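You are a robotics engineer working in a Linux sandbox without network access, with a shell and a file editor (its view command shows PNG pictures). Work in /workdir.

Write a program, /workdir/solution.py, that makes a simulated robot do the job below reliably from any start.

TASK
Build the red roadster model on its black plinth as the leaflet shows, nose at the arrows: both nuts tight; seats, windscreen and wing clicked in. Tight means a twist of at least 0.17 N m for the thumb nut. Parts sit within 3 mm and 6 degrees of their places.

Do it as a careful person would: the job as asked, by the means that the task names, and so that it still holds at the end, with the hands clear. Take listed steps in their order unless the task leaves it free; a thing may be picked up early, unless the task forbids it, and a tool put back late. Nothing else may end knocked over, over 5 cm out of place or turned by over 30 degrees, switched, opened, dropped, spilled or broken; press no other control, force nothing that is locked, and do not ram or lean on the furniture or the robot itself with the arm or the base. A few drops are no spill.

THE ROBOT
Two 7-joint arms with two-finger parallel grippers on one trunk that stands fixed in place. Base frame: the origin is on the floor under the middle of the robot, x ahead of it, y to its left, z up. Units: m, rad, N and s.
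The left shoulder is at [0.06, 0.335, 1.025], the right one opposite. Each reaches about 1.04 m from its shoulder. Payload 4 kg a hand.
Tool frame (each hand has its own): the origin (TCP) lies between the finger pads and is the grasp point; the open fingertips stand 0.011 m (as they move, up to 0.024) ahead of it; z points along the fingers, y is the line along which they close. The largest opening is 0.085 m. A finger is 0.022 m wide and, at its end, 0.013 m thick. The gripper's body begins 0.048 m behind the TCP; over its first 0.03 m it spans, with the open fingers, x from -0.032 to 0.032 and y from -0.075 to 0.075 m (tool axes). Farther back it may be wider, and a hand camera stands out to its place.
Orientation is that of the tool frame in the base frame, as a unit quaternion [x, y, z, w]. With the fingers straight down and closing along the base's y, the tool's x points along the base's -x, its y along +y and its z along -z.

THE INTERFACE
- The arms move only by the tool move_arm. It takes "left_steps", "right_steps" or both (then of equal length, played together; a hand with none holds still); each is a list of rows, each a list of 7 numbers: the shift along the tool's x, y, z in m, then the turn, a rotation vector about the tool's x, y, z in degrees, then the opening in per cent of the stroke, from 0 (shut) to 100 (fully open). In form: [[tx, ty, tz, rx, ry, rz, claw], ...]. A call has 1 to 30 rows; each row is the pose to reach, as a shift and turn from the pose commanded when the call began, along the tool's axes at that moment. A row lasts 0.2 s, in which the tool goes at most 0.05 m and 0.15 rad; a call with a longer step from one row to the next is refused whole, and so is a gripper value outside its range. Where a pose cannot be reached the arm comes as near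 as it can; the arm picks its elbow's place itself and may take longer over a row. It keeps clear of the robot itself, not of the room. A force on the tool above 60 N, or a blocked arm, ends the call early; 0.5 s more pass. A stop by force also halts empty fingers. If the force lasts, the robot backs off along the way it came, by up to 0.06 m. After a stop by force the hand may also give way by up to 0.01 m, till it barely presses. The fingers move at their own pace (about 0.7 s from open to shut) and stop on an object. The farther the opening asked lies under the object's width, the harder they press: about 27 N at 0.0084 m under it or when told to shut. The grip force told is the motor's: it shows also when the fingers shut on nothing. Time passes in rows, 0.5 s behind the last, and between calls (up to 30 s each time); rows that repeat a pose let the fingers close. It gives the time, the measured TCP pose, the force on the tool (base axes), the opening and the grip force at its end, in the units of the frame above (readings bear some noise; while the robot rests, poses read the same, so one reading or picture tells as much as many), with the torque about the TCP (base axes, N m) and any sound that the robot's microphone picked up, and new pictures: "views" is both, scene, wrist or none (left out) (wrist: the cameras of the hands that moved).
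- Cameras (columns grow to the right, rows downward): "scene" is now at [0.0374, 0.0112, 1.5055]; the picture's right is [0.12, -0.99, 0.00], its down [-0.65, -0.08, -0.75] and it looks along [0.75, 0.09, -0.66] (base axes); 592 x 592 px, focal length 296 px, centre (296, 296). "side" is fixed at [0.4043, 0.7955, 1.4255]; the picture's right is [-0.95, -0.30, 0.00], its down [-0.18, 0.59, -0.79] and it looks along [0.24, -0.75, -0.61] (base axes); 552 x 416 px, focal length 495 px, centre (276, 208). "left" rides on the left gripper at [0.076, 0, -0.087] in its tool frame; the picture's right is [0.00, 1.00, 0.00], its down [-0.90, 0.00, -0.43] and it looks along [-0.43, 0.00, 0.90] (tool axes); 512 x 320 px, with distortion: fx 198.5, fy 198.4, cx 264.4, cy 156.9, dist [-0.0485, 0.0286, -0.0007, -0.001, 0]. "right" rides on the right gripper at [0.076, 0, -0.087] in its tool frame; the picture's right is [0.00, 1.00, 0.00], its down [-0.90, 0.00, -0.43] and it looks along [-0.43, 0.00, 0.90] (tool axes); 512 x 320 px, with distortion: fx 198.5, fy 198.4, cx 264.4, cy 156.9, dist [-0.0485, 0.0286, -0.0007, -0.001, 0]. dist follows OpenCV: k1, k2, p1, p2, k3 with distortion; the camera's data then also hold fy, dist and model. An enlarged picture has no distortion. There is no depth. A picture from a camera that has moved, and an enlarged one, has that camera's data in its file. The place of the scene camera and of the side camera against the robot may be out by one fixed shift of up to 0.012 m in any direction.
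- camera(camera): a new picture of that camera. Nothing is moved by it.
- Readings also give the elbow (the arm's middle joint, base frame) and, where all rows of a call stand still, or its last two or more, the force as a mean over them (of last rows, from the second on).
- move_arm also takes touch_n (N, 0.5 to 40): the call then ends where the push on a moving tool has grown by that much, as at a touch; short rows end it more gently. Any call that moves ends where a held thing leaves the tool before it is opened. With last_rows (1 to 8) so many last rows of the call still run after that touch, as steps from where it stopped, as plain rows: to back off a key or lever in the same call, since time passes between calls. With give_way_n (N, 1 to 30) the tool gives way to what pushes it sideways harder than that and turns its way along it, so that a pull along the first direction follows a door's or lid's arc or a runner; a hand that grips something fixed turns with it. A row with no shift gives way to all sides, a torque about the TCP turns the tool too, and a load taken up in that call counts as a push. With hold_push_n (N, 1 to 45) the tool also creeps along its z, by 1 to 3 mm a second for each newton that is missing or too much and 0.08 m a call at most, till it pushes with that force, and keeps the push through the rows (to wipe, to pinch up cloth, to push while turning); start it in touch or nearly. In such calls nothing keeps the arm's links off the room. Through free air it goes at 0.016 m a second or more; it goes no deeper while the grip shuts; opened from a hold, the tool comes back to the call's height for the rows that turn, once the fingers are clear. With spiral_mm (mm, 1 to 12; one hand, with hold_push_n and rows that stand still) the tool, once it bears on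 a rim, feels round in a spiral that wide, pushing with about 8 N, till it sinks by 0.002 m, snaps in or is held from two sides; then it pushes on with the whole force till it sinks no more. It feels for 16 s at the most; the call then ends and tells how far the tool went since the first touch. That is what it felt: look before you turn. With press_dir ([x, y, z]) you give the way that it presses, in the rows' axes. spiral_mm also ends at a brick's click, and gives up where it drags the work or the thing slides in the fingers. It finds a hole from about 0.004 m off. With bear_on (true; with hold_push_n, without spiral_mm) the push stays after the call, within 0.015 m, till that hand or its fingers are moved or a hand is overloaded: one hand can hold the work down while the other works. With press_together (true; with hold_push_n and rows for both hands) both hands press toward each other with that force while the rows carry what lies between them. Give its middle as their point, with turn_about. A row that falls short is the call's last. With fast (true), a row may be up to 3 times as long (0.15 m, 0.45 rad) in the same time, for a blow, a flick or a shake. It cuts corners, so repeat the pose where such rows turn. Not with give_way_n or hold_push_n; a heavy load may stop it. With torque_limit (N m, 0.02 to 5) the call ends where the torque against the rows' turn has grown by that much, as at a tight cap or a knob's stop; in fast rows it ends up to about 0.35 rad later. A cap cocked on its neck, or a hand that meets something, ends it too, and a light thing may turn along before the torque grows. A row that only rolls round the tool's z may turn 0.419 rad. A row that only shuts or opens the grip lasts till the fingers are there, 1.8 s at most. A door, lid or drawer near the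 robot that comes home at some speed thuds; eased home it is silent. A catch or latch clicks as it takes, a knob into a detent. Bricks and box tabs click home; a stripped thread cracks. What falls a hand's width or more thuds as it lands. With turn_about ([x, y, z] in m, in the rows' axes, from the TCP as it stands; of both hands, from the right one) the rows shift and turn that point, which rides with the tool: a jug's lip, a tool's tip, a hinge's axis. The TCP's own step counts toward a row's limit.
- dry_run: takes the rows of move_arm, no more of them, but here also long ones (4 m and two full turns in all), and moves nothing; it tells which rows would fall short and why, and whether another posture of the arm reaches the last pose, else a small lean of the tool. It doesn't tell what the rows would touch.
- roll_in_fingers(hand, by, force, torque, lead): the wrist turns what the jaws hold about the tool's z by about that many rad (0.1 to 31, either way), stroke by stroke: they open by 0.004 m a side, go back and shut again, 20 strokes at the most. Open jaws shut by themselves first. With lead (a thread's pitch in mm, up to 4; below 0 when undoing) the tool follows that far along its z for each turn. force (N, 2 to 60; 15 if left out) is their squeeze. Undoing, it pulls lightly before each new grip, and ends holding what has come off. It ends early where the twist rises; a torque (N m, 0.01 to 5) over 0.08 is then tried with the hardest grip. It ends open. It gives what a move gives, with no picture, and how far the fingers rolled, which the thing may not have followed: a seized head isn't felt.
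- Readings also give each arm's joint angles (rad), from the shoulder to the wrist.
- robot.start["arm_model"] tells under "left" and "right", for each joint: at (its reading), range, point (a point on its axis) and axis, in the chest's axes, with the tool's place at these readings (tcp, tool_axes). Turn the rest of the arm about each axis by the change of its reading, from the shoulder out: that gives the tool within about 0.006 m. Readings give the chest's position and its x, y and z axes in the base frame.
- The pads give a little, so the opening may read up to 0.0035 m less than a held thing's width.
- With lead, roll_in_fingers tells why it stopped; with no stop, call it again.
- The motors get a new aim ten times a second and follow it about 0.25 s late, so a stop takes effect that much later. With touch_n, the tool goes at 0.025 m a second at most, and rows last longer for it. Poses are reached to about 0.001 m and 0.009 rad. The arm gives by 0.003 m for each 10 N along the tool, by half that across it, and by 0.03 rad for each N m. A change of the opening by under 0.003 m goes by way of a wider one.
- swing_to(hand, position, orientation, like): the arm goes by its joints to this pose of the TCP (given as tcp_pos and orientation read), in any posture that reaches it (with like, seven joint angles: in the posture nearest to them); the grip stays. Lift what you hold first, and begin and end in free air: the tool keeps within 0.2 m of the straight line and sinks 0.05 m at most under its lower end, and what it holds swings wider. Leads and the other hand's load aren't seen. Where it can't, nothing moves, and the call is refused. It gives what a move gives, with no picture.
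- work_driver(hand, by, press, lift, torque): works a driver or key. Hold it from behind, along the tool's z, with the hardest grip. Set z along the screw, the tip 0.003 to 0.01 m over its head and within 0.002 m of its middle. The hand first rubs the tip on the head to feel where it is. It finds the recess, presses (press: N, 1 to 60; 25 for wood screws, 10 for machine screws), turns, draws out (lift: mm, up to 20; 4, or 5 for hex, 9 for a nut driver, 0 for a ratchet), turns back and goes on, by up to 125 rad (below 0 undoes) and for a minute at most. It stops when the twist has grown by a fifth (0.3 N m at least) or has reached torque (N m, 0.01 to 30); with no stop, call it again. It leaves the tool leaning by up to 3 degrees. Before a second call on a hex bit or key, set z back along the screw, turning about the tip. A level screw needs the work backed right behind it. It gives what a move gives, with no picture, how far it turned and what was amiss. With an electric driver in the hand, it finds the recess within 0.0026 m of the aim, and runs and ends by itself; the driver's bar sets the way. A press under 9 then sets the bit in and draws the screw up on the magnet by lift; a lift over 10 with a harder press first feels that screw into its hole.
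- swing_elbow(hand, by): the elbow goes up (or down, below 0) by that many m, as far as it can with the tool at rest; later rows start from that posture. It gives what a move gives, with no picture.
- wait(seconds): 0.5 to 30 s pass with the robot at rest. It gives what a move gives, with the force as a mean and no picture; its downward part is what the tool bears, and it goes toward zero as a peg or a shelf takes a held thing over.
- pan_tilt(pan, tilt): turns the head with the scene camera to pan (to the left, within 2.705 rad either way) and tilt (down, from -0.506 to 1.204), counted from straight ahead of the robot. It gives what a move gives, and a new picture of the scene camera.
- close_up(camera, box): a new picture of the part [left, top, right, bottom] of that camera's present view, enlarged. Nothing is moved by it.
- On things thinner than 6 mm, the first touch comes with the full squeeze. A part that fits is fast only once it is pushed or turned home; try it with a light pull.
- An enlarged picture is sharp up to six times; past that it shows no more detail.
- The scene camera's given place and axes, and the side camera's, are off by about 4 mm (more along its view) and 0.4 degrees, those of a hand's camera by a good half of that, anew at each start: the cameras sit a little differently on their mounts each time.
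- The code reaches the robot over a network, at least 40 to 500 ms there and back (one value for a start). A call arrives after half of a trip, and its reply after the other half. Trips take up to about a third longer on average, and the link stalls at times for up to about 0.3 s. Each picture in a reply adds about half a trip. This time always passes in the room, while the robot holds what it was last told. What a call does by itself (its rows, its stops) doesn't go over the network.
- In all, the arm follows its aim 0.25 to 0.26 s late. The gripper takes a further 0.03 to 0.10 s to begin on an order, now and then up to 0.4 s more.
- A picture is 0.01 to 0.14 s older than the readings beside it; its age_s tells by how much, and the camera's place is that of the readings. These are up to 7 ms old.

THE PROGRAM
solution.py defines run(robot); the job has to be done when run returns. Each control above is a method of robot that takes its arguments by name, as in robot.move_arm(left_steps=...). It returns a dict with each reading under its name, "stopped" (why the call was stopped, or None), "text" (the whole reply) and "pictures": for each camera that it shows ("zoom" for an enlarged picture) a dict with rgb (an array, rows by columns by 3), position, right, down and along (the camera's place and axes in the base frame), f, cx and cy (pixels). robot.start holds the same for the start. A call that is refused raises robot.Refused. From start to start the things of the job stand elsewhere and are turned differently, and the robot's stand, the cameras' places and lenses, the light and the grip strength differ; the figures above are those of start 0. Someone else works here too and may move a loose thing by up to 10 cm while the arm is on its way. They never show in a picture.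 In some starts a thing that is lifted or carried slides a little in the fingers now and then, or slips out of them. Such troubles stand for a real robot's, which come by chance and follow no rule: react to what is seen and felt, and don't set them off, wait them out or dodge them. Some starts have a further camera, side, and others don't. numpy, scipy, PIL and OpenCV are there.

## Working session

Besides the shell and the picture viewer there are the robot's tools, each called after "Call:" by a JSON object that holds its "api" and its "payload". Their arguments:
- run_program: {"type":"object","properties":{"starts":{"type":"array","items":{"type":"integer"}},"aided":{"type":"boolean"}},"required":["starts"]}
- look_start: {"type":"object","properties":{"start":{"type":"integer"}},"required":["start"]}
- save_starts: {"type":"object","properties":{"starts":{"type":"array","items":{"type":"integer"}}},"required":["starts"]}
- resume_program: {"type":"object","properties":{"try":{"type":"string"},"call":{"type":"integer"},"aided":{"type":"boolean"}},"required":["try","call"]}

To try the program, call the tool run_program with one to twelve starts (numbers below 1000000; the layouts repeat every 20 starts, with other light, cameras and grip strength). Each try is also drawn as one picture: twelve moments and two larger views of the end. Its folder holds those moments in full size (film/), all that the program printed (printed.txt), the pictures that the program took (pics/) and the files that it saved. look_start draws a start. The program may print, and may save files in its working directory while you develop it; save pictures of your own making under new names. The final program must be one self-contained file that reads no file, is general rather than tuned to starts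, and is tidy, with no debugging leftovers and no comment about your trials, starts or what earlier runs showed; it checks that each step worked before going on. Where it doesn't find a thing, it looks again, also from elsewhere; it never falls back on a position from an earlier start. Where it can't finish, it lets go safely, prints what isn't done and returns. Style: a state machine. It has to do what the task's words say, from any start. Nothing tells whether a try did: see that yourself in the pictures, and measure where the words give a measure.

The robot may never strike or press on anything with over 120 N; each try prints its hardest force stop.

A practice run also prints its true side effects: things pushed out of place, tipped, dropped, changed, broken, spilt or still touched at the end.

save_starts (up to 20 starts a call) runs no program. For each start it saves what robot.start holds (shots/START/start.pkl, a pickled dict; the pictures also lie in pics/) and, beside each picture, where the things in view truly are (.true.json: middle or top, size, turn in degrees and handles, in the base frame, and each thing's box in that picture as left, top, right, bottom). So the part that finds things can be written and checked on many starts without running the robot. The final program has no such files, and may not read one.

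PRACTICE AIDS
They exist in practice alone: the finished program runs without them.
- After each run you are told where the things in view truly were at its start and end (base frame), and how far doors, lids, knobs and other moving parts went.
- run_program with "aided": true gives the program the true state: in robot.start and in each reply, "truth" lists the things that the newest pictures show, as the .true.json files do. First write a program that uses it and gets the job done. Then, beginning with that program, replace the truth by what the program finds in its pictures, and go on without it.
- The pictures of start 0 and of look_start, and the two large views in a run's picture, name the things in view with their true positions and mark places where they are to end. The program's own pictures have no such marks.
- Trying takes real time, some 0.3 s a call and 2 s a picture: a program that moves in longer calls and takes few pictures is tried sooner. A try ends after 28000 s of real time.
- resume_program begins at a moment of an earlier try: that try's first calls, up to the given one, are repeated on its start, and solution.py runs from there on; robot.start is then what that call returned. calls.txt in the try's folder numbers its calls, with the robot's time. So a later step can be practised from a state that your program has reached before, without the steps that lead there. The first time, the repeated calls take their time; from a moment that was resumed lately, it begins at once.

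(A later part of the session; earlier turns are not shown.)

```bash
cd /workdir; cat src/b_parts.tpl | cut -c1-200; cat src/e_kit.py; cat dev/build.py
```

```text
# ---------------------------------------------------------------------------------------------
# The kit
# ---------------------------------------------------------------------------------------------

def plinth_shape():
    length, width, stud, collar, collar_top = $159.59, $71.54, $66.92, $10.85, $6.09
    shank, thread, top = $2.92, $2.97, $71.19
    base, tip, middle, half = $130.79, $155.27, $58.04, $10.2
    solids = [box(-length, length, -width, width, -12, 0, DARK, 0.8)]
    for x in (-stud, stud):
        solids += [lathe((x, 0, 0), 2, [(0, collar), (collar_top, collar)], DARK),
                   lathe((x, 0, 0), 2, [(collar_top, shank), (56, shank)], CHROME),
                   lathe((x, 0, 0), 2, [(56, thread), (top - 1.5, thread), (top, 1.7)], CHROME)]
    arrows = [Mark([(base, y - half, 0), (tip, y, 0), (base, y + half, 0), (base, y - half, 0)])
              for y in (-middle, middle)]
    return Shape(solids, arrows, spacing=2.0)


def pin(x, y, z0, z1, radius):
    return lathe((x, y, 0), 2, [(z0, radius), (z1 - 1.5, radius), (z1, radius - 1.3)], CHROME, 12)


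def rib(x0, x1, y0, y1, top):
    return Solid(np.vstack([box(x0, x1, y0, y1, 4, top - 1.2, GREY).points,
                            box(x0 + 1.2, x1 - 1.2, y0 + 1.2, y1 - 1.2, 4, top, GREY).points]), GREY)


def pan_shape():
    strip, sill, block, nose, deck, seat = $27.87, $53.8, $21.77, $27.34, $24.94, $24
    fork_in, fork_out, fork_top, hole = $22.42, $27.42, $23.09, $3.43
    solids = [box($-142.94, $142.77, -strip, strip, 0, 4, GREY, 0.4),
              box($-60.14, $61.52, -sill, sill, 0, 4, GREY, 0.4),
              box($34.66, $78.39, -block, block, 4, deck, GREY, 0.8),
              box($-76.12, $-42.29, -block, block, 4, deck, GREY, 0.8),
              box($115.47, $142.19, -nose, nose, 4, deck, DARK, 0.8),
              box($-142.83, $-102.15, -nose, nose, 4, deck, DARK, 0.8),
              pin($121.43, 0, deck, 31, 3), pin($-108.25, 0, deck, 31, 3),
              rib($-22.29, $6.92, -2.2, 2.2, $10.98)]
    for side in (1, -1):
        solids += [pin($49.55, side * $43.88, 4, $13.26, 3), pin($-51.2, side * $43.88, 4, $13.28, 3),
                   pin($26.59, side * $31.91, 4, $12.36, 2.4),
                   rib($-25.25, $-9.33, side * seat - 4.2, side * seat + 4.2, $10.01)]
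        for axle in ($91.41, $-88.11):
            y0, y1 = side * fork_in, side * fork_out
            solids += [box(axle - 7.6, axle + 7.6, y0, y1, 4, $13.65, GREY)]
            solids += [Solid([(axle + way * dx, y, z) for y in (y0, y1) for dx, z in
                              ((2.7, 12), (2.7, fork_top - 4), (5, fork_top), (7.6, fork_top),
                               (7.6, 12))], GREY) for way in (1, -1)]
    return Shape(solids, [Mark(circle((x, 0, deck), hole)) for x in ($66.49, $-67.2)], spacing=2.0)


def wheels_shape():
    inner, outer, tyre, bevel, sleeve, grip = $46.95, $61.91, $21.93, $2.01, $21.63, $5.92
    solids = [lathe((0, 0, 0), 1, [(-inner, 2.3), (inner, 2.3)], CHROME, 16),
              lathe((0, 0, 0), 1, [(-sleeve, grip - 2), (3 - sleeve, grip), (sleeve - 3, grip),
                                   (sleeve, grip - 2)], DARK, 16)]
    for side in (1, -1):
        rings = [(inner, tyre - bevel), (inner + 2, tyre), (outer - 2, tyre), (outer, tyre - bevel)]
        solids.append(lathe((0, 0, 0), 1, [(side * y, r) for y, r in rings], DARK, 40))
    return Shape(solids)


def dashboard_shape():
    half, width, top, slot, gap = $6.88, $45.21, $42.87, $20.35, $2.28
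    x, y, z = $-13, $23.97, $32.96
    solids = [box(-half, half, -width, width, 0, top, DARK, 1.2)]
    solids += tube(circle((x, y, z), $9.19, 0, 12), 1.3, ORANGE)
    return Shape(solids, [outline(-gap, gap, -slot, slot, top),
                          Mark(circle((-half, 0, $35.64), 3.2, 0, 12), (-1, 0, 0))])


def console_shape():
    half, width, high = $24.84, $5.87, $20.69
    profile = [(-half, 0), (half, 0), (half, high), ($15.59, high), (-half, $14.86)]
    x, z = $4.5, $23
    return Shape([Solid([(x, y, z) for x, z in profile for y in (-width, width)], DARK),
                  lathe((x, 0, z), 2, [(-2.1, 0.8), (-0.9, 2.1), (0.9, 2.1), (2.1, 0.8)], CHROME, 10)], spacing=1.0)


def seat_shape():
    width, back, head = $14.41, $14.32, $7.84
    return Shape([box($-16.2, $18.58, -width, width, 0, $10.57, ORANGE, 1.8),
                  box($-17.12, $-6.25, -back, back, 8, $41.38, ORANGE, 2.5),
                  box($-18.07, $-9.33, -head, head, 39, $52.42, ORANGE, 2.3)], spacing=1.0)


def panel(profile, width, crown):
    """A curved body panel from (x, height of its sides)."""
    return loft([[(x, -width, 0), (x, width, 0)]
                 + [(x, k * width, z + crown * (1 - k * k)) for k in (-1, -0.5, 0, 0.5, 1)]
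                 for x, z in profile], RED)


def bonnet_shape():
    profile = [($-58.43, $20.12), (-25, $22.09), (0, $23.2), (12, $21.43), (24, $20.47), (35, $15.26),
               (45, $9.17), ($51.79, $3.83)]
    x, radius, top = $-26, $12.92, $29.68
    return Shape(panel(profile, $27.91, $2.16) + [lathe((x, 0, 0), 2, [(15, radius), (top, radius)], RED)],
                 [Mark(circle((x, 0, top), $3.41))])


def deck_shape():
    profile = [($-51.18, $16.04), (-47, $20.1), (-42, $22.55), (-25, $25.13), (0, $26.87), (12, $26.81),
               (30, $24.44), ($52.52, $21.91)]
    x, radius, top = $26.57, $12.79, $29.77
    hoop_x, hoop_y, hoop_z, hoop_r, slot = $46.52, $19.96, $23.62, $2.88, $2.82
    marks = [Mark(circle((x, 0, top), $3.4)), outline($-41.56, $-24.97, -slot, slot, $24.98, $27.3)]
    marks += [Mark(circle((hoop_x, y, hoop_z), hoop_r, n=16)) for y in (-hoop_y, hoop_y)]
    return Shape(panel(profile, $27.96, $2.26) + [lathe((x, 0, 0), 2, [(15, radius), (top, radius)], RED)],
                 marks)


def nut_shape():
    radius, top = $12.04, $10.33
    return Shape([lathe((0, 0, 0), 2, [(0, radius), (top, radius)], GREY, 32)],
                 [Mark(circle((0, 0, top), $3.4))], spacing=1.0)


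def flank_shape(side):
    """side is 1 for the left flank and -1 for the right one."""
    inner, door, rear, front, arch, arch_z = 27.5, $45.97, $-42.21, $33.3, $25.56, $12.09
    axles = ($-89.14, $90.68)
    # x, underside, inner top, top, outermost y
    table = np.array([($-146.07, $3.73, $37.11, $38.36, $45.28), (-141, $3.29, $41.77, $43.05, $52.45),
                      (-133, $1.4, $44.39, $46.34, $56.98), (-115, 0, $46.31, $48.89, $61.2),
                      (-100, 0, $47.45, $53.5, $61.27), (-89, 0, $47.77, $52.33, $64.57),
                      (-75, 0, $46.87, $53.66, $60.81), (-63, 0, $45.01, $47.09, $61.09),
                      (-42, 0, $42.87, $44.6, $59.19), (-20, 0, 40, $41.39, $57.49), (0, 0, 40, $40.61, $56.81),
                      (18, 0, 40, $41.05, $57.33), (34, 0, $41.05, $42.77, $58), (66, 0, $42.73, $45.28, $60.09),
                      (80, 0, $43.58, $48.57, $60.93), (91, 0, $43.85, $48.69, $63.36),
                      (104, 0, $42.49, $45.66, $62.92), (117, 0, $39.24, $40.53, $59.49),
                      (128, $1.02, $35.55, $36.78, $56.11), (137, $2.82, $30.41, $32.25, $51.61),
                      ($143.74, $4.03, $25.2, $24.98, $41.05)])
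    tuck, low, high, ridge, shoulder_y, shoulder_z = $1.88, $0.18, $0.79, $0.62, $0.95, $0.86

    def section(x, wall, arched):
        under, inner_top, top, outer = (np.interp(x, table[:, 0], column) for column in table.T[1:])
        span, height = outer - inner, top - under
        points = [(outer - tuck, under), (outer, under + low * height), (outer, under + high * height),
                  (inner + shoulder_y * span, under + shoulder_z * height),
                  (inner + ridge * span, top), (wall, inner_top if wall == inner else top), (wall, under)]
        rise = arch_z + np.sqrt(max(arch ** 2 - min((x - a) ** 2 for a in axles), 0)) if arched else 0
        return [(x, side * y, max(z, rise)) for y, z in points]

    stations = table[:, 0]
    runs = [([*stations[:3], axles[0] - arch], inner, False), ([axles[0] + arch, rear], inner, False),
            ([rear, *stations[9:12], front], door, False), ([front, 50, axles[1] - arch], inner, False),
            ([axles[1] + arch, *stations[-3:]], inner, False)]
    runs += [(a - arch * np.cos(np.linspace(0, np.pi, 11)), inner, True) for a in axles]
    return Shape([solid for xs, wall, arched in runs
                  for solid in loft([section(x, wall, arched) for x in xs], RED)], spacing=2.0)


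def tab(half, width, z0, z1):
    """A flat peg, bevelled at its lower end."""
    return Solid(np.vstack([box(-half, half, -width, width, z0 + 1, z1, DARK).points,
                            box(1 - half, half - 1, 1 - width, width - 1, z0, z1, DARK).points]), DARK)


def windscreen_shape():
    """The origin is under the sill, above the middle of the tab."""
    back, front, width = $-4.42, $3.64, $44.59
    (x0, y0, z0), (x1, y1, z1) = ($-0.29, $43.8, $3.09), ($-17.34, $37.84, $25.84)
    corners = np.array([(x0, y0, z0), (x1, y1, z1), (x1, -y1, z1), (x0, -y0, z0)])
    glass = Solid(np.vstack([corners - (0.5, 0, 0), corners + (0.5, 0, 0)]), DARK)
    return Shape([box(back, front, -width, width, 0, $2.77, DARK, 0.3), glass,
                  *tube(corners, $1.1, DARK), tab($1.93, $19.85, $-9.95, 0)])


def wing_shape():
    """The origin is on the top of the blade."""
    chord, span, plate, outer = $10.84, $48.29, $12.73, $50.13
    solids = [box(-chord, chord, -span, span, $-4.01, 0, DARK, 1.7), tab($7.84, $2.48, $-29.09, -3)]
    solids += [box(-plate, plate, side * (outer - 2.2), side * outer, $-8.24, $3.7, RED, 0.9)
               for side in (1, -1)]
    return Shape(solids)


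def hoop_shape():
    """The origin is in the middle of the top bar."""
    half, bend = $20.05, $8.35
    quarter = [(half - bend * (1 - np.sin(a)), -bend * (1 - np.cos(a)))
               for a in np.linspace(0, np.pi / 2, 5)] + [(half, $-35.2)]
    path = [(0, -y, z) for y, z in quarter[::-1]] + [(0, y, z) for y, z in quarter]
    return Shape(tube(path, $2.35, CHROME), spacing=1.0)


def hoop_stand_shape():
    half, width, top, hole = $7.86, $29.95, $12.18, $20.12
    return Shape([box(-half, half, -width, width, 0, top, BROWN, 0.5)],
                 [Mark(circle((0, y, top), 2.9, n=16)) for y in (-hole, hole)])


def windscreen_stand_shape():
    half, width, top = $10.78, $21.99, $9.75
    return Shape([box(-half, half, -width, width, 0, top, BROWN, 0.5)])


def wing_stand_shape():
    half, width, top = $15.01, $11.95, $12.39
    return Shape([box(-half, half, -width, width, 0, top, BROWN, 0.5)])


def fingertip(opening):
    """How far the fingers' ends stand ahead of the TCP."""
    return np.sqrt(57.5 ** 2 - (opening / 2 - 5.5) ** 2) - 33


@functools.cache
def fingers_shape(opening):
    """The two fingers with their links, in the tool frame."""
    pad, tip = opening / 2, fingertip(opening)
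    lug = -0.31 * opening - tip
    links = [(11, [(0, 0), (11, 0), (14, -20), (14, -38), (0, -38)]),
             (8, [(7, -36), (32, -42), (32, -57), (5, -50)]),
             (8, [(28, lug), (37, lug), (37, -80), (28, -80)]),
             (20, [(1, -42), (13, -38), (25, -57), (62 - pad, -80 - tip), (7 - pad, -80 - tip)])]
    return Shape([Solid([(x, side * (pad + y), tip + z) for x in (-half, half) for y, z in corners], DARK)
                  for side in (1, -1) for half, corners in links], spacing=2.5)


@functools.cache
def palm_shape():
    """The gripper's body with its camera and the wrist, in the tool frame."""
    return Shape([box(-38, 38, -42, 42, -150, -62, DARK), box(-20, 20, -65, 65, -110, -72, DARK),
                  box(30, 100, -16, 16, -125, -78, DARK), box(-58, -30, -20, 20, -145, -98, DARK),
                  box(30, 78, -50, 50, -195, -145, GREY),
                  lathe((0, 0, 0), 2, [(-350, 50), (-150, 50)], GREY, 8)], spacing=6.0)


# ---------------------------------------------------------------------------------------------
# The parts, how they are held and where they belong
# ---------------------------------------------------------------------------------------------

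X, Y, Z = (1, 0, 0), (0, 1, 0), (0, 0, 1)


@dataclass
class Grip:
    """A place for the fingers' ends on a part: the way they close, and its width there.

    The fingers come open by `play`. They may come at a cant, which the part then follows.
    """
    at: tuple
    closing: tuple
    width: float
    cants: tuple = (0,)
    play: float = 10.0

    def tool(self, roll, flip, deeper=0.0):
        """The tool's pose on the part; it comes from above, or rolled about the closing line."""
        approach = unit(np.cross(self.closing, np.cross(self.closing, X if self.closing == Z else Z)))
        square = frame(np.c_[np.cross(self.closing, approach), self.closing, approach], self.at)
        return square @ turn(y=roll) @ turn(z=flip) @ shift(z=deeper - fingertip(self.width))


@dataclass(eq=False)
class Kind:
    """A sort of part.

    grips serve to fit it; spares serve only to pick it up when it has fallen over. rest is its
    pose over the spot where it is laid out, and so many turns about its z look alike.
    """
    name: str
    shape: Shape
    grips: list = field(default_factory=list)
    spares: list = field(default_factory=list)
    rest: np.ndarray = field(default_factory=shift)
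    turns: int = 1
    rolls: bool = False
    stand: Shape = None

    @property
    def likenesses(self):
        return [turn(z=360 * k / self.turns) for k in range(self.turns)]

    def righted(self, pose):
        """Of the poses that look alike when a thing can roll, the most upright one."""
        return pose @ turn(y=self.rolls * heading(pose[2, [2, 0]]))


@dataclass(eq=False)
class Part:
    """A part with its seat on its host, into which it sinks by `depth`.

    A part that can't come straight down passes through its berth, given from the seat. It rides
    with its base, which is the arm that holds it, or its host once it is fitted.
    """
    name: str
    kind: Kind
    host: "Part" = None
    seat: np.ndarray = None
    depth: float = 0.0
    fastening: str = None
    berth: tuple = ()
    base: object = None
    offset: np.ndarray = None

    @property
    def shape(self):
        return self.kind.shape

    @property
    def known(self):
        return self.offset is not None

    @property
    def pose(self):
        return self.offset if self.base is None else self.base.pose @ self.offset

    @property
    def centre(self):
        return carry(self.pose, self.shape.centre)

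    @property
    def fitted(self):
        return self.host is None or self.base is self.host

    @property
    def target(self):
        return self.host.pose @ self.seat

    def put(self, pose, base=None):
        self.base, self.offset = base, pose if base is None else inverse(base.pose) @ pose


def flank_kind(name, side):
    cants = (0, 4, 7, 9, 11, 13, 15, 18)
    return Kind(name, flank_shape(side), [Grip((x, side * 51.5, 17), Y, 11.8, cants) for x in (-4, 0, -8)],
                [Grip((x, side * 47, top / 2), Z, top) for x, top in ((48, 44), (-52, 46), (25, 42))]
                + [Grip((x, side * 43.5, 22), Y, 32) for x in (48, -52)])


def roadster():
    """The plinth, and the parts in the order of the leaflet."""
    plinth = Part("plinth", Kind("plinth", plinth_shape(), rest=shift(z=11.6)))
    pan = Kind("floor pan", pan_shape(), [Grip((x, 0, 7), Y, 44) for x in (49, -55)],
               [Grip((x, 0, 8), Y, 55.5) for x in (128, -120)])
    wheels = Kind("wheel set", wheels_shape(), [Grip((0, 54.4, 5), Y, 15)],
                  [Grip((0, y, 0), X, width) for y, width in ((0, 12), (54.4, 44))],
                  shift(z=21.9), turns=2, rolls=True)
    dashboard = Kind("dashboard", dashboard_shape(), [Grip((0, y, 28), X, 14) for y in (-3, -25)],
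                     [Grip((0, y, 21.4), Z, 43) for y in (0, -30, 30)] + [Grip((0, -20, 12), X, 14)])
    console = Kind("centre console", console_shape(), [Grip((x, 0, 8), Y, 12) for x in (-3, -14, 12)],
                   [Grip((x, 0, top / 2), Z, top) for x, top in ((20, 20.7), (-16, 17))]
                   + [Grip((0, 0, 7), X, 49.7), Grip((16, 0, 8), Y, 12)])
    seat = Kind("seat", seat_shape(), [Grip((-10, 0, z), Y, 28.8) for z in (25, 31)],
                [Grip((9, 0, 5.3), Z, 10.6), Grip((1.2, 0, 5), X, 35), Grip((6, 0, 5), Y, 28.8),
                 Grip((-11.7, 0, 26), X, 11)])
    bonnet = Kind("bonnet", bonnet_shape(), [Grip((x, 0, 4), Y, 56) for x in (-10, -35, 15)],
                  [Grip((x, 0, top / 2), Z, top) for x, top in ((3, 24), (-50, 22))])
    deck = Kind("rear deck", deck_shape(), [Grip((x, 0, 5), Y, 56) for x in (8, 32, -20)],
                [Grip((x, 0, top / 2), Z, top) for x, top in ((-2, 28), (-25, 27))])
    nut = Kind("thumb nut", nut_shape(), [Grip((0, 0, 2), Y, 24.5)], [Grip((8, 0, 5.2), Z, 10.3)], turns=12)
    windscreen = Kind("windscreen", windscreen_shape(),
                      [Grip((2.5 - 0.75 * z, y, z), (0.8, 0, 0.6), 2, (3, 5, 7, 10), 5.5)
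                       for y, z in ((0, 13), (0, 17), (8, 15), (-8, 15))],
                      [Grip((-7.5, y, 13.2), (-0.6, 0, 0.8), 34.5) for y in (32, -32)]
                      + [Grip((-7.3, y, 13), (0.8, 0, 0.6), 2) for y in (32, -32)],
                      shift(z=10.2) @ turn(y=-2.5), stand=windscreen_stand_shape())
    wing = Kind("wing", wing_shape(), [Grip((0, 0, z), X, 21.7) for z in (-11, -8)],
                [Grip((0, 34, -2), X, 21.7), Grip((0, 32, -2), Z, 4), Grip((0, 0, -20), Y, 5)],
                shift(z=29.9), turns=2, stand=wing_stand_shape())
    hoop = Kind("roll hoop", hoop_shape(), [Grip((0, y, z), X, 4.8) for y, z in ((23.5, -14), (17, -5.5))],
                [Grip((0, 20, -24), Y, 4.8), Grip((0, 0, -22), Y, 44.8)],
                shift(z=36.4), turns=2, stand=hoop_stand_shape())
    pan = Part("floor pan", pan, plinth, shift(0.35, 0, 6.1), 65)
    dashboard = Part("dashboard", dashboard, pan, shift(26.6, 0, 4), 8.4)
    deck = Part("rear deck", deck, pan, shift(-94, 0, 24.95), 40.2)
    return plinth, [
        pan,
        Part("front wheel set", wheels, pan, shift(91.4, 0, 15.95), 12),
        Part("rear wheel set", wheels, pan, shift(-88.1, 0, 15.95), 12),
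        dashboard,
        Part("centre console", console, pan, shift(-7.65, 0, 4), 7),
        Part("left seat", seat, pan, shift(-20, 24, 4), 6, "click"),
        Part("right seat", seat, pan, shift(-20, -24, 4), 6, "click"),
        Part("bonnet", bonnet, pan, shift(92.5, 0, 24.95), 40.2),
        deck,
        Part("front nut", nut, plinth, shift(66.9, 0, 60.8), 10.4, "screw"),
        Part("rear nut", nut, plinth, shift(-66.9, 0, 60.8), 10.4, "screw"),
        *(Part(name, flank_kind(name, side), pan, shift(0.85, side * 1.0, 4), 9.3, berth=(1.2, side * 2.5, 48))
          for name, side in (("left flank", 1), ("right flank", -1))),
        Part("windscreen", windscreen, dashboard, shift(0, 0, 42.9), 10, "click"),
        Part("wing", wing, deck, shift(-33.3, 0, 44), 12, "click"),
        Part("roll hoop", hoop, deck, shift(46.5, 0, 48), 12),
    ]
"""python3 dev/build.py [tail files...]: concatenates src/* (and dev tails) into solution.py"""
import sys,glob,re
def source():
    s=''
    for f in sorted(glob.glob('/workdir/src/[a-z]_*')):
        t=open(f).read()
        if f.endswith('.tpl'): t=t.replace('$','')
        s+=t
    return s
if __name__=='__main__':
    s=source()
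    for f in sys.argv[1:]: s+='\n\n'+open('/workdir/dev/'+f).read()
    compile(s,'solution.py','exec'); open('/workdir/solution.py','w').write(s); print(len(s.splitlines()),'lines')
```

```bash
cd /workdir; cat src/c_vision.py
```

```text
# ---------------------------------------------------------------------------------------------
# Pictures
# ---------------------------------------------------------------------------------------------

def camera_pose(picture):
    """The pose that the robot gives for a picture's camera: x right, y down, z ahead."""
    u, _, vt = np.linalg.svd(np.stack([picture[k] for k in ("right", "down", "along")], axis=1))
    return frame(u @ vt, 1000 * np.asarray(picture["position"], float))


def sample(image, uv):
    flat = uv.reshape(-1, 2).astype(np.float32)
    padded = np.vstack([flat, np.zeros((-len(flat) % 1000, 2), np.float32)]).reshape(-1, 1000, 2)
    values = cv2.remap(image, padded, None, cv2.INTER_LINEAR, borderMode=cv2.BORDER_CONSTANT)
    return values.reshape(padded.size // 2, -1)[:len(flat)].reshape(*uv.shape[:-1], -1)


def stitch(tiles):
    """One picture from overlapping close-ups of the same view, evened out in brightness."""
    if len(tiles) == 1:
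        return tiles[0]
    f, size = max(tile["f"] for tile in tiles), np.array(tiles[0]["rgb"].shape[1::-1])
    centres = np.array([(tile["cx"], tile["cy"]) for tile in tiles])
    scales = np.array([[f / tile["f"]] for tile in tiles])
    centre = (centres * scales).max(axis=0)
    whole = tuple(np.ceil(centre + ((size - centres) * scales).max(axis=0)).astype(int))
    ramps = [np.minimum(np.arange(n), np.arange(n)[::-1]).clip(0.01, 12) for n in size]
    feather = np.outer(ramps[1], ramps[0]).astype(np.float32)
    total, weights = np.zeros((*whole[::-1], 3), np.float32), np.zeros(whole[::-1], np.float32)
    for tile, own, scale in zip(tiles, centres, scales):
        warp = np.c_[scale * np.eye(2), centre - 0.5 - scale * (own - 0.5)]
        rgb = cv2.warpAffine(tile["rgb"].astype(np.float32), warp, whole, flags=cv2.INTER_CUBIC,
                             borderMode=cv2.BORDER_REPLICATE)
        weight = cv2.warpAffine(feather, warp, whole)
        both = (weight > 1) & (weights > 1)
        if both.any():
            rgb *= (total[both] / weights[both, None]).mean() / max(rgb[both].mean(), 1)
        total += rgb * weight[..., None]
        weights += weight
    gaps = weights < 1e-3
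    rgb = total / np.maximum(weights, 1e-3)[..., None]
    nearest = distance_transform_edt(gaps, return_distances=False, return_indices=True)
    return {**tiles[0], "rgb": rgb[tuple(nearest)].clip(0), "f": f, "cx": centre[0], "cy": centre[1]}


class Slack:
    """Small unknown steps along and about three axes, each expected within its spread."""

    def __init__(self, *spread):
        self.spread, self.x = np.maximum(spread, 0.001), np.zeros(6)


class Loose:
    """A pose known but for some slack; its joints are (slack, the frame that it counts in)."""

    def __init__(self, start, *joints):
        self.start, self.joints = start, list(joints)

    @property
    def pose(self):
        pose = self.start
        for slack, pivot in self.joints:
            pose = pivot @ step(slack.x) @ inverse(pivot) @ pose
        return pose

    def rates(self, points, gradients, slacks):
        """How fast points that ride along climb their gradients with each of some slacks."""
        rates = np.zeros((len(points), len(slacks), 6))
        for slack, pivot in self.joints:
            if slack in slacks:
                moments = np.radians(np.cross(points - pivot[:3, 3], gradients))
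                rates[:, slacks.index(slack)] = np.c_[gradients @ pivot[:3, :3],
                                                      moments @ pivot[:3, :3]]
        return rates.reshape(len(points), -1)


class Body(Loose):
    """A shape to be fitted; a fit tells how many edge points show, and the share that are met."""

    def __init__(self, shape, start, *joints):
        super().__init__(start, *joints)
        self.shape, self.count, self.score = shape, 0, 0.0

    @property
    def worth(self):
        """The score, marked down where few edge points show."""
        return self.score * self.count / (self.count + 10)


class View(Loose):
    """An enlarged picture. Its screens are the (shape, pose) that may hide what is looked for."""

    def __init__(self, picture, mount):
        given = camera_pose(picture)
        super().__init__(given, (mount, given))
        self.rgb, self.screens, self.maps = picture["rgb"], [], {}
        self.f, self.centre = picture["f"], np.array([picture["cx"], picture["cy"]]) - 0.5
        self.limits = np.array(self.rgb.shape[1::-1]) - 1
        tones = cv2.GaussianBlur(np.log(self.rgb.astype(np.float32) + 25), (0, 0), 0.9)
        light = tones.mean(axis=2, keepdims=True)
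        tones = light + 2 * (tones - light)
        self.slopes = [cv2.Sobel(tones, -1, dx, 1 - dx, scale=0.125) for dx in (1, 0)]
        self.grain = float(np.median(np.linalg.norm(self.slopes[0], axis=2)))

    def pixels(self, local):
        """Where points given in the camera's frame show."""
        return local[..., :2] / np.maximum(local[..., 2:], 1.0) * self.f + self.centre

    def project(self, points):
        return self.pixels(carry(inverse(self.pose), points))

    def on_level(self, uv, height):
        """The points at a given height that show at some pixels."""
        uv, pose = np.asarray(uv, float), self.pose
        rays = np.concatenate([(uv - self.centre) / self.f, np.ones_like(uv[..., :1])], axis=-1)
        rays, eye = rays @ pose[:3, :3].T, pose[:3, 3]
        return eye + rays * (height - eye[2]) / np.minimum(rays[..., 2:], -1e-6)

    def shows(self, uv, margin=3):
        return np.all((uv >= margin) & (uv <= self.limits - margin), axis=-1)

    def edges(self, shape, pose):
        """The edge points in this picture of a shape at a pose."""
        corners = self.project(carry(pose, shape.bounds))
        if np.any(corners.max(0) < 0) or np.any(corners.min(0) > self.limits):
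            return shape.no_edges
        edges = shape.edges_seen(pose, self.pose[:3, 3], self.screens)
        return edges.pick(self.shows(self.project(carry(pose, edges.points))))

    def trace(self, edges, pose):
        """The pixels of edge points, the directions across them, and how those go with a shift."""
        camera = self.pose
        to_camera = inverse(camera) @ pose
        local = carry(to_camera, edges.points)
        uv = self.pixels(local)
        along = unit(self.pixels(carry(to_camera, edges.points + 0.1 * edges.tangent)) - uv)
        across = along[:, ::-1] * [1, -1]
        gradients = np.c_[across, -(across * local[:, :2]).sum(1) / local[:, 2]]
        return uv, across, self.f / local[:, 2:] * gradients @ camera[:3, :3].T

    def strength(self, uv, across):
        """How strongly the picture changes across a direction, and not along it."""
        dx, dy = self.slopes if uv is None else (sample(slope, uv) for slope in self.slopes)
        nx, ny = across[..., :1], across[..., 1:]
        return np.maximum(np.linalg.norm(dx * nx + dy * ny, axis=-1)
                          - np.linalg.norm(dx * ny - dy * nx, axis=-1), 0)

    def clarity(self, strength):
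        """An edge's strength as a figure from 0 to 1."""
        return strength ** 2 / (strength ** 2 + (0.035 + 1.5 * self.grain) ** 2)

    def edges_near(self, uv, across, reach):
        """For each point, the offsets (px) and clarities of the best edges on a line across."""
        offsets = np.arange(-np.ceil(reach) - 1, np.ceil(reach) + 1.1, 0.5)
        line = uv[:, None] + offsets[:, None] * across[:, None]
        aside = 1.5 * across[:, None, ::-1] * [1, -1]
        level = np.mean([self.strength(line + k * aside, across[:, None]) for k in (-1, 1)], axis=0)
        before, here, after = level[:, :-4], level[:, 2:-2], level[:, 4:]
        peak = (here >= level[:, 1:-3]) & (here > level[:, 3:-1])
        finer = np.clip(0.5 * (after - before) / np.maximum(2 * here - before - after, 1e-9), -1, 1)
        best = np.argsort(-np.where(peak, here, 0), axis=1)[:, :5]
        return (np.take_along_axis(offsets[2:-2] + finer, best, 1),
                np.take_along_axis(np.where(peak, self.clarity(here), 0), best, 1))

    def edge_maps(self, slack):
        """For each of eight directions, the clearest edge within `slack` px of each pixel."""
        if "sharp" not in self.maps:
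            ways = circle((0, 0, 0), 1, n=16)[:8, :2].astype(np.float32)
            self.maps["sharp"] = [(255 * self.clarity(self.strength(None, way))).astype(np.uint8)
                                  for way in ways]
        if slack not in self.maps:
            disc = cv2.getStructuringElement(cv2.MORPH_ELLIPSE, (2 * slack + 1,) * 2)
            self.maps[slack] = np.stack([cv2.GaussianBlur(cv2.dilate(sharp, disc), (0, 0), slack / 2)
                                         for sharp in self.maps["sharp"]])
        return self.maps[slack]

    def cells(self, poses, points):
        """The rows and columns at which some points of a thing show in each of many poses."""
        poses = (inverse(self.pose) @ poses).astype(np.float32)
        local = points.astype(np.float32) @ poses[:, :3, :3].swapaxes(1, 2) + poses[:, None, :3, 3]
        uv = np.rint(self.pixels(local)).clip(0, self.limits).astype(int)
        return uv[..., 1], uv[..., 0]

    def rate(self, edges, pose, poses, slack):
        """How well edges seen at one pose are met, within `slack` mm, at each of many near it."""
        _, across, gradients = self.trace(edges, pose)
        ways = np.rint(np.arctan2(across[:, 1], across[:, 0]) / np.pi * 8).astype(int) % 8
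        scale = np.median(np.linalg.norm(gradients, axis=1))
        maps = self.edge_maps(int(np.clip(round(0.7 * slack * scale), 1, 8)))
        return maps[(ways, *self.cells(poses, edges.points))] @ edges.weight / 255


def align(bodies, views, slacks, reach):
    """Sets the slacks so that the bodies' edges lie on those within `reach` mm in the views."""
    spread = np.concatenate([slack.spread for slack in slacks])
    for wide in (reach, max(reach / 2.5, 0.8), 0.8):
        rows = []
        for (number, body), view in itertools.product(enumerate(bodies), views):
            pose = body.pose
            edges = view.edges(body.shape, pose)
            if len(edges.index) < 3:
                continue
            points = carry(pose, edges.points)
            uv, across, gradients = view.trace(edges, pose)
            scale = np.linalg.norm(gradients, axis=1)
            rates = body.rates(points, gradients, slacks) - view.rates(points, gradients, slacks)
            rows.append((*view.edges_near(uv, across, max(wide * np.median(scale), 3)), rates,
                         scale[:, None], edges.weight, np.full(len(uv), number)))
        if not rows:
            return
        offsets, clarity, rates, scale, weight, owner = map(np.concatenate, zip(*rows))
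        x = np.concatenate([slack.x for slack in slacks])
        noise, misses = np.hypot(0.15 * scale, 0.5), offsets
        for blur in np.geomspace(wide / 1.6, wide / 5, 8):
            belief = clarity * np.exp(-0.5 * (misses / np.hypot(blur * scale, 0.5)) ** 2)
            belief *= 0.1 * weight[:, None] / noise ** 2 / (belief.sum(1, keepdims=True) + 0.15)
            change = np.linalg.solve((rates.T * belief.sum(1)) @ rates + np.diag(spread ** -2.0),
                                     rates.T @ (belief * offsets).sum(1) - x / spread ** 2)
            misses = offsets - (rates @ change)[:, None]
        for slack, six in zip(slacks, (x + change).reshape(-1, 6)):
            slack.x = six
    met = (clarity * np.exp(-0.5 * (misses / (2 * noise)) ** 2)).max(axis=1)
    for number, body in enumerate(bodies):
        own = owner == number
        body.count, body.score = int(own.sum()), met[own] @ weight[own] / max(weight[own].sum(), 1)


def fit_near(shape, views, pose, spread, pivot, reach=2.0):
    """Fits a shape close to a given pose; `spread` counts in the frame `pivot`."""
    slack = Slack(*spread)
    body = Body(shape, pose, (slack, pivot))
    align([body], views, [slack], reach)
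    return body


def fit_around(shape, views, pose, spread, pivot, leeway):
    """Like fit_near, but first tries all steps up to `leeway`, in mm and degrees."""
    best = fit_near(shape, views, pose, spread, pivot)
    lever = np.linalg.norm(carry(inverse(pivot) @ pose, shape.skin), axis=1).mean()
    spans = np.array(leeway, float) * np.repeat([1, np.radians(lever)], 3)
    slack = max(1.2, (np.prod(2 * spans[spans > 0]) / 12000) ** (1 / np.count_nonzero(spans)))
    steps = np.array(list(itertools.product(*(
        np.linspace(-limit, limit, 2 * int(np.ceil(span / slack)) + 1)
        for limit, span in zip(leeway, spans)))))
    moves = np.tile(np.eye(4), (len(steps), 1, 1))
    moves[:, :3, :3] = Rotation.from_rotvec(steps[:, 3:], degrees=True).as_matrix()
    moves[:, :3, 3] = steps[:, :3]
    poses, ratings = pivot @ moves @ inverse(pivot) @ pose, np.zeros(len(moves))
    for view in views:
        edges = view.edges(shape, pose).some(90)
        if len(edges.index) >= 10:
            ratings += view.rate(edges, pose, poses, slack)
    for start in distinct(poses, ratings, shape, 3, 2.5):
        fit = fit_near(shape, views, start, spread, start @ inverse(pose) @ pivot, max(2.0, slack))
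        if fit.worth > 1.04 * best.worth:
            best = fit
    return best


def distinct(poses, ratings, shape, count, distance):
    """The best rated poses that lie some distance from each other."""
    marks = shape.centre + np.vstack([np.diag(shape.size), -np.diag(shape.size)]) / 2
    order = np.argsort(-ratings)[:2000]
    places = marks @ poses[order, :3, :3].swapaxes(1, 2) + poses[order, None, :3, 3]
    chosen = []
    while len(order) and len(chosen) < count:
        chosen.append(poses[order[0]])
        far = np.linalg.norm(places - places[0], axis=2).max(axis=1) > distance
        order, places = order[far], places[far]
    return chosen
```

```bash
cd /workdir; cat src/d_robot.py
```

```text
# ---------------------------------------------------------------------------------------------
# The robot
# ---------------------------------------------------------------------------------------------

FULLY_OPEN = 85.0
WRIST_TO_TCP, UPPER_ARM, FOREARM = 309.5, 421.0, 314.0
LONGEST_REACH, WIDEST_TWIST, SHARPEST_BEND = 727.0, 140.0, 108.0
HANGING = turn(x=180)


class Link:
    """The robot's controls, with the latest readings."""

    def __init__(self, robot):
        self.robot, self.readings = robot, dict(robot.start)

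    def call(self, control, **arguments):
        reply = getattr(self.robot, control)(**arguments)
        self.readings.update(reply)
        return reply


class Camera:
    """A camera that rides on something; `mount` is how far its given pose is off."""

    def __init__(self, link, name, carrier, doubt):
        picture = link.readings["pictures"][name]
        self.link, self.name, self.carrier = link, name, carrier
        self.eye, self.mount = inverse(carrier.pose) @ camera_pose(picture), Slack(*np.repeat(doubt, 3))
        self.f, self.centre = picture["f"], np.array([picture["cx"], picture["cy"]])
        self.bulge = picture.get("dist", (0, 0))[:2]
        self.size = np.array(picture["rgb"].shape[1::-1])

    @property
    def pose(self):
        return self.carrier.pose @ self.eye @ step(self.mount.x)

    def look(self, points, detail):
        """A view of some points with at least `detail` pixels to the mm, if the lens allows."""
        local = carry(inverse(self.pose), points)
        depth = np.maximum(local[:, 2:], 30.0)
        rays = local[:, :2] / depth
        off = np.minimum((rays ** 2).sum(1, keepdims=True), 2.0)
        uv = rays * (1 + self.bulge[0] * off + self.bulge[1] * off ** 2) * self.f + self.centre
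        low, high = uv.min(0).clip(0, self.size - 20), uv.max(0).clip(20, self.size)
        extent = np.maximum(high - low, 1) / self.size
        counts = np.ceil(extent * np.clip(detail * np.median(depth) / self.f, 1, 5.5) - 0.02)
        counts = np.maximum(counts, 1).astype(int)
        span = self.size * np.clip(np.max(extent / (0.94 * counts + 0.06)), 1 / 6, 1)
        tiles = []
        for place in itertools.product(*map(range, counts)):
            middle = (low + high) / 2 + 0.94 * span * (place - (counts - 1) / 2)
            corner = (middle - span / 2).clip(0, self.size - span)
            window = [int(round(edge)) for edge in (*corner, *(corner + span))]
            reply = self.link.call("close_up", camera=self.name, box=window)
            tiles.append(reply["pictures"]["zoom"])
        return View(stitch(tiles), self.mount)


class Head:
    """The head with the scene camera."""

    def __init__(self, link):
        self.link, self.pose = link, camera_pose(link.readings["pictures"]["scene"])
        self.camera = Camera(link, "scene", self, (6.0, 0.4))

    def turn_to(self, pan, tilt):
        reply = self.link.call("pan_tilt", pan=float(np.radians(pan)), tilt=float(np.radians(tilt)))
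        self.pose = camera_pose(reply["pictures"]["scene"])


def bend(a, b):
    """The shortest turn from one direction to another, as a rotation vector."""
    axis = np.cross(a, b)
    return unit(axis) * np.degrees(np.arctan2(np.linalg.norm(axis), np.dot(a, b)))


def attitude(pose):
    """A tool's lean from hanging straight down, as a rotation vector, and the heading of its x."""
    lean = bend(-UP, pose[:3, 2])
    return lean, heading(turn(*-lean)[:3, :3] @ pose[:3, 0])


def tool_pose(position, lean, yaw):
    return shift(*position) @ turn(*lean) @ turn(z=yaw) @ HANGING


def wrapped(angle):
    return (angle + 180) % 360 - 180


class Arm:
    """An arm with its gripper and camera.

    Rows count from the pose last commanded, which the tool meets only to within the steps of
    its motors. So that pose is kept in `order`, and drawn towards the readings as they come.
    """

    def __init__(self, link, name):
        self.link, self.name, self.side = link, name, 1 if name == "left" else -1
        model, chest = link.readings["arm_model"][name], link.readings["chest position"]
        self.shoulder = 1000 * (np.array(chest) + model["point"][1])
        self.wrist_way = -np.sign(np.dot(model["axis"][6], model["tool_axes"][2]))
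        self.camera = Camera(link, name, self, (2.5, 0.3))
        self.order, self.trust, self.aim = self.pose, 1.0, FULLY_OPEN

    def reading(self, what):
        return self.link.readings[f"{self.name}_{what}"]

    @property
    def pose(self):
        return frame(Rotation.from_quat(self.reading("orientation")).as_matrix(),
                     1000 * np.array(self.reading("tcp_pos")))

    @property
    def opening(self):
        return 1000 * self.reading("opening")

    @property
    def force(self):
        return np.array(self.reading("contact_force"))

    def hand(self):
        """The hand as it stands now, as shapes with their poses."""
        return [(fingers_shape(round(self.opening)), self.pose), (palm_shape(), self.pose)]

    def span(self, pose):
        """The line from the shoulder to the wrist."""
        return carry(pose, (0, 0, -WRIST_TO_TCP)) - self.shoulder

    def twist(self, pose):
        """How far the wrist is turned from having its camera face away from the shoulder."""
        return wrapped(attitude(pose)[1] - heading(self.span(pose)))

    def reaches(self, pose):
        span = self.span(pose)
        length = np.linalg.norm(span)
        if not 300 < length < LONGEST_REACH or abs(self.twist(pose)) > WIDEST_TWIST:
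            return False
        along = (length ** 2 + FOREARM ** 2 - UPPER_ARM ** 2) / (2 * length)
        upward = unit(UP - span * span[2] / length ** 2)
        forearm = unit(span / length * along - upward * np.sqrt(FOREARM ** 2 - along ** 2))
        return forearm @ pose[:3, 2] > np.cos(np.radians(SHARPEST_BEND))

    def strain(self, pose):
        """How awkward a pose is for the arm; about 1 near each of its limits."""
        return (self.twist(pose) / WIDEST_TWIST) ** 4 + np.exp(
            (np.linalg.norm(self.span(pose)) - LONGEST_REACH) / 20)

    def within_reach(self, pose):
        """The pose itself, or one drawn level towards the shoulder if it lies too far."""
        span = self.span(pose)
        excess = np.linalg.norm(span[:2]) - np.sqrt((LONGEST_REACH + 3) ** 2 - span[2] ** 2)
        return shift(*(-max(excess, 0) * unit(span[:2]))) @ pose

    def vantage(self, point, bearing, tilt, distance, yaw, aside=0.0):
        """The pose in which the camera sees a point from some bearing and tilt off the vertical.

        `aside` sets the point off the middle of the picture, so that the hand need lean less.
        """
        sight = -(turn(z=bearing) @ turn(y=tilt))[:3, 2]
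        hanging = turn(z=yaw) @ HANGING
        lean = bend(hanging[:3, :3] @ (-0.25, aside, 1), sight)
        return tool_pose(point - distance * sight, lean, yaw) @ shift(*-self.camera.eye[:3, 3])

    def path(self, goals, pace):
        """Poses a row apart through some goals, never turning the wrist past its stop."""
        here, poses = self.order, []
        joint = self.wrist_way * np.degrees(self.reading("joint angles")[6])
        twist = joint + wrapped(self.twist(here) - joint)
        for goal in goals:
            (lean, yaw), (to_lean, to_yaw) = attitude(here), attitude(goal)
            swing = wrapped(to_yaw - yaw)
            sweep = wrapped(heading(self.span(goal)) - heading(self.span(here)))
            if abs(swing) > 30:
                unwound = self.twist(goal) - twist + sweep
                swing = unwound + wrapped(swing - unwound)
            way = goal[:3, 3] - here[:3, 3]
            angle = np.linalg.norm(to_lean - lean) + abs(swing)
            rows = max(np.linalg.norm(way) / pace, angle / min(pace, 8))
            paces = np.ones(int(np.ceil(rows)) + 1 if rows > 1 else 1)
            paces[[0, -1]] = 0.5
            poses += [tool_pose(here[:3, 3] + share * way, lean + share * (to_lean - lean),
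                                yaw + share * swing) for share in np.cumsum(paces) / paces.sum()]
            here, twist = goal, twist + swing - sweep
        return [self.within_reach(pose) for pose in poses]

    def play(self, poses, **options):
        """Runs through poses, one to a row, and returns the reply that ends it."""
        for first in range(0, len(poses), 30):
            chunk, start = poses[first:first + 30], self.order
            steps = [as_step(inverse(start) @ pose) for pose in chunk]
            rows = [[*map(float, six[:3] / 1000), *map(float, six[3:]), 100 * self.aim / FULLY_OPEN]
                    for six in steps]
            reply = self.link.call("move_arm", **{f"{self.name}_steps": rows}, **options)
            self.order = chunk[-1]
            if reply["stopped"] or "hold_push_n" in options:
                self.recount()
                return reply
        self.follow(sum(apart(start, self.order)))
        return reply

    def follow(self, moved):
        """Draws the order towards the reading, the more so the less it can be trusted."""
        miss = as_step(inverse(self.order) @ self.pose)
        if np.linalg.norm(self.force) > 2.5:
            return
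        if np.linalg.norm(miss) > 3:
            self.recount()
        elif moved > 2:
            self.trust = 1 + 1 / (1 / self.trust + (moved / 300) ** 2 + 0.02)
            self.order = self.order @ step(miss / self.trust)

    def recount(self):
        """Takes the order anew from the readings, where the robot has changed it by itself."""
        force, along = self.force, self.pose[:3, 2]
        given = 0.15 * (force + (force @ along) * along) * (np.linalg.norm(force) > 2)
        self.order, self.trust = shift(*-given) @ self.pose, 1.0

    def move(self, *goals, pace=40.0, rest=1, **options):
        poses = self.path(goals, pace)
        return self.play(poses + poses[-1:] * rest, **options)

    def set_fingers(self, opening):
        self.aim = float(np.clip(opening, 0, FULLY_OPEN))
        return self.play([self.order])
```

```bash
cd /workdir; cat src/f_work.py
```

```text
# ---------------------------------------------------------------------------------------------
# The workplace
# ---------------------------------------------------------------------------------------------

STAND_OFF = 55.0


@dataclass
class Grasp:
    """hold: the part's pose in the tool frame; entry: the tool's pose on it as the fingers close.

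    likeness turns the part, as it is known, into the one of its like poses that these count from.
    """
    arm: Arm
    grip: Grip
    hold: np.ndarray
    cost: float
    cant: float = 0.0
    likeness: np.ndarray = field(default_factory=shift)

    @property
    def entry(self):
        pivot = shift(z=fingertip(self.grip.width) - 12)
        return inverse(self.hold) @ pivot @ turn(x=self.cant) @ inverse(pivot)

    @property
    def opening(self):
        return min(self.grip.width + self.grip.play * (1 + abs(self.cant) / 22), FULLY_OPEN)


class Workplace:
    """What is known of the things on the board, and the moves and looks among them."""

    def __init__(self, robot):
        self.link = Link(robot)
        self.arms, self.head = [Arm(self.link, name) for name in ("left", "right")], Head(self.link)
        self.plinth, self.parts = roadster()
        self.stands = {}

    @property
    def board(self):
        """The height of the board."""
        return (self.plinth.pose @ inverse(self.plinth.kind.rest))[2, 3]

    def other(self, arm):
        return self.arms[arm is self.arms[0]]

    def things(self, *but):
        """The shapes and poses of all known things, but for some parts."""
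        known = [(part.shape, part.pose) for part in (self.plinth, *self.parts)
                 if part.known and part not in but]
        return known + [(kind.stand, pose) for kind, pose in self.stands.items()]

    def room(self, tool, opening, things):
        """How far a hand at some pose is from the board and from some things."""
        least = np.inf
        for shape, margin in ((fingers_shape(round(opening)), 0), (palm_shape(), 4)):
            gaps = [clearance(shape, tool, *thing) for thing in things]
            gaps.append(carry(tool, shape.hull)[:, 2].min() - self.board)
            least = min(least, min(gaps) - margin)
        return least

    def way_free(self, tool, opening, things):
        """Whether a hand can come to a pose along its fingers."""
        return all(self.room(tool @ shift(z=-back), opening, things) > 0.3 + back / 15
                   for back in (0, 4, 8, 14, 22, 32))

    def fitting_grasps(self, part):
        """The ways to hold a part in which an arm reaches its seat, whether there is room or not."""
        rolls = (0, 5, 10, 15, 20, 26, 35, 45, 55)[:1 if part.fastening == "screw" else None]
        for (rank, grip), roll, flip, likeness, arm in itertools.product(
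                enumerate(part.kind.grips), {*rolls, *(-roll for roll in rolls)}, (0, 180),
                part.kind.likenesses, self.arms):
            square = grip.tool(0, 0)[:3, 2]
            tool = likeness @ shift(*-11 * np.sin(np.radians(abs(roll))) * square) @ grip.tool(roll, flip)
            if arm.reaches(part.target @ tool):
                cost = 0.3 * rank + abs(roll) / 25 + 2 * arm.strain(part.target @ tool)
                yield Grasp(arm, grip, inverse(tool), cost)

    def spare_grasps(self, part):
        """The ways to pick up a part, however it lies, whether there is room or not."""
        for grip, roll, flip, likeness in itertools.product(
                part.kind.spares + part.kind.grips, range(0, 360, 15), (0, 180), part.kind.likenesses):
            lean = np.linalg.norm(attitude(part.pose @ likeness @ grip.tool(roll, flip))[0])
            for deeper, arm in itertools.product((8, 4, 1, -1.5) if lean < 50 else (), self.arms):
                tool = likeness @ grip.tool(roll, flip, deeper)
                if arm.reaches(part.pose @ tool):
                    yield Grasp(arm, grip, inverse(tool), lean / 30 - deeper / 8 + arm.strain(part.pose @ tool))

    def can_pick(self, part, grasp):
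        pick, others = part.pose @ grasp.likeness @ grasp.entry, self.things(part)
        return (self.room(pick, grasp.grip.width, others) > 0
                and self.way_free(pick, grasp.opening, [(part.shape, part.pose), *others]))

    def can_fit(self, part, grasp):
        return self.way_free(part.target @ inverse(grasp.hold), grasp.grip.width + 6, self.things(part))

    def direct_grasp(self, part):
        """The easiest grasp by which one hand takes a part from where it lies to its seat."""
        choices = []
        for grasp, likeness in itertools.product(self.fitting_grasps(part), part.kind.likenesses):
            turned = part.kind.turns == 2 and (part.pose @ likeness)[:3, 0] @ part.target[:3, 0] < 0
            for cant in {*grasp.grip.cants, *(-cant for cant in grasp.grip.cants)}:
                choice = replace(grasp, cant=cant, likeness=likeness)
                pick, arm = part.pose @ likeness @ choice.entry, grasp.arm
                if pick[2, 2] < -0.45 and arm.reaches(pick):
                    choice.cost += (abs(cant) / 5 + 3 * turned + arm.strain(pick)
                                    + abs(pick[1, 3] - arm.shoulder[1]) / 1000)
                    choices.append(choice)
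        return next((grasp for grasp in sorted(choices, key=lambda grasp: grasp.cost)
                     if self.can_pick(part, grasp) and self.can_fit(part, grasp)), None)

    def travel(self, arm, goal):
        """Goes up, across above everything, and down to a goal."""
        load = [part for part in self.parts if part.base is arm]
        points = np.vstack([fingers_shape(round(arm.opening)).hull, palm_shape().hull,
                            *(carry(part.offset, part.shape.hull) for part in load)])
        ceiling = max(carry(pose, shape.hull)[:, 2].max() for shape, pose in self.things(*load)) + 12
        level = ceiling - min((points @ pose[2, :3]).min() for pose in arm.path([goal], 40))
        above = [shift(z=max(level - pose[2, 3], 0)) @ pose for pose in (arm.order, goal)]
        return arm.move(*above, goal, pace=25 if load else 40, rest=2)

    def park(self, arm):
        """Takes an arm to the side, out of the way of the other and of the head's view."""
        goal = tool_pose(arm.shoulder + (400, arm.side * 130, 0), (0, 0, 0), -arm.side * 80)
        if apart(arm.pose, goal)[0] > 20:
            arm.move(shift(z=max(950 - arm.pose[2, 3], 0)) @ arm.order, goal)

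    def look(self, camera, part, margin, detail=2.6, also=()):
        """A view of where a part is expected, and also of some other poses of it."""
        corners = [carry(pose, part.shape.around(margin)) for pose in (part.pose, *also)]
        view = camera.look(np.vstack(corners), detail)
        view.screens = self.things()
        for arm in self.arms:
            view.screens += arm.hand()[:1 if arm.camera is camera else 2]
        return view

    def calibrate_hands(self):
        """Looks at the plinth from several sides with each hand, to learn how its camera sits."""
        plinth, views = self.plinth, []
        for arm in self.arms:
            self.park(self.other(arm))
            ends = sorted(carry(plinth.pose, [(80, 0, 0), (-80, 0, 0)]),
                          key=lambda end: np.linalg.norm(end - arm.shoulder))
            for end, twist, tilt in ((0, -100, 32), (1, -30, -15), (0, 40, 8), (1, 110, 32)):
                yaw = heading(ends[end] - arm.shoulder) + arm.side * twist
                poses = (arm.vantage(ends[end], yaw, less, 255, yaw) for less in range(tilt, -60, -4))
                pose = next(filter(arm.reaches, poses), None)
                if pose is None:
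                    continue
                self.travel(arm, pose)
                views.append(self.look(arm.camera, plinth, 12 if views else 30, 1.7))
                if len(views) == 1:
                    body = fit_around(plinth.shape, views, plinth.pose, (5, 5, 5, 0, 0, 2), plinth.pose,
                                      (26, 26, 16, 0, 0, 2))
                else:
                    slack = Slack(10, 10, 10, 0, 0, 2)
                    body = Body(plinth.shape, plinth.pose, (slack, plinth.pose))
                    for reach in (7, 2):
                        align([body], views, [slack, *(arm.camera.mount for arm in self.arms)], reach)
                plinth.put(body.pose)
        return body

    def second_vantage(self, arm, part, eye, things):
        """The best pose from which an arm's camera adds a second view of a part to that of an eye."""
        point, other, choices = carry(part.pose, part.shape.centre), self.other(arm), []
        screens = self.things() + other.hand()
        for swing, tilt in itertools.product(range(-60, 61, 15), (62, 48)):
            bearing = arm.side * 90 + swing
            poses = [arm.vantage(point, bearing, tilt, 310, bearing + way * 90 + skew, -way * 0.65)
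                     for way in (1, -1) for skew in (0, -way * 30)]
            poses = [pose for pose in poses if arm.reaches(pose)]
            if poses:
                pose = min(poses, key=arm.strain)
                place = (pose @ arm.camera.eye)[:3, 3]
                seen = part.shape.edges_seen(part.pose, place, screens).weight.sum()
                spread = np.linalg.norm(np.cross(unit(place - point), unit(eye - point)))
                choices.append((np.log(spread ** 2 * seen + 1) - 0.5 * arm.strain(pose)
                                - 0.2 * (swing / 60) ** 2, pose))
        for _, pose in sorted(choices, key=lambda choice: -choice[0]):
            hand = np.vstack([carry(pose, fingers_shape(85).hull), carry(pose, palm_shape().skin)])
            if (hand[:, 2].min() > self.board + 75 and self.room(pose, FULLY_OPEN, things) > 5
                    and min(shape.gap(carry(inverse(at), hand)).min() for shape, at in other.hand()) > 70):
                return pose
        return None

    def measure_lying(self, part, views, leeway):
        """Fits a part that lies within some mm of where it is expected."""
        pivot = shift(*carry(part.pose, part.shape.centre))
        swing = 0 if part.kind.turns > 2 else min(np.degrees(2 * leeway / part.shape.size.max()), 20)
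        tilt = 1.5 if part.kind.stand else 0.4
        return fit_around(part.shape, views, part.pose, (3, 3, 0.4, tilt, tilt, swing), pivot,
                          (leeway, leeway, 0, 0, 0, swing))

    def measure_held(self, part, views):
        """Fits a part that may have slid or turned a little in the fingers."""
        arm = part.base
        pivot = arm.pose @ shift(z=fingertip(arm.opening) - 8)
        return fit_around(part.shape, views, part.pose, (3, 0.5, 3, 0.8, 4, 0.8), pivot, (8, 0, 8, 0, 9, 0))

    def measure_car(self, part, views, body):
        """Fits the car and, against it, a part that is on its way there."""
        bodies, slacks = {}, []
        for each in (self.plinth, *self.parts):
            if each is self.plinth:
                slack, start, joints = Slack(1, 1, 0.3, 0.03, 0.03, 0.3), each.pose, []
            elif each.fitted and each is not part:
                slack = Slack(0.3, 0.3, 0.3, 0.15, 0.15, 0.3)
                start, joints = bodies[each.host].start @ each.seat, bodies[each.host].joints
            else:
                continue
            bodies[each] = Body(each.shape, start, (slack, start), *joints)
            slacks.append(slack)
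        for view in views:
            slacks.append(Slack(0.35, 0.35, 0.35, 0, 0, 0))
            view.joints.append((slacks[-1], shift()))
        align([body, *bodies.values()], views, [*slacks, *(slack for slack, _ in body.joints)], 2.0)
        for each, fit in bodies.items():
            each.put(fit.pose, each.host)
        return bodies
```

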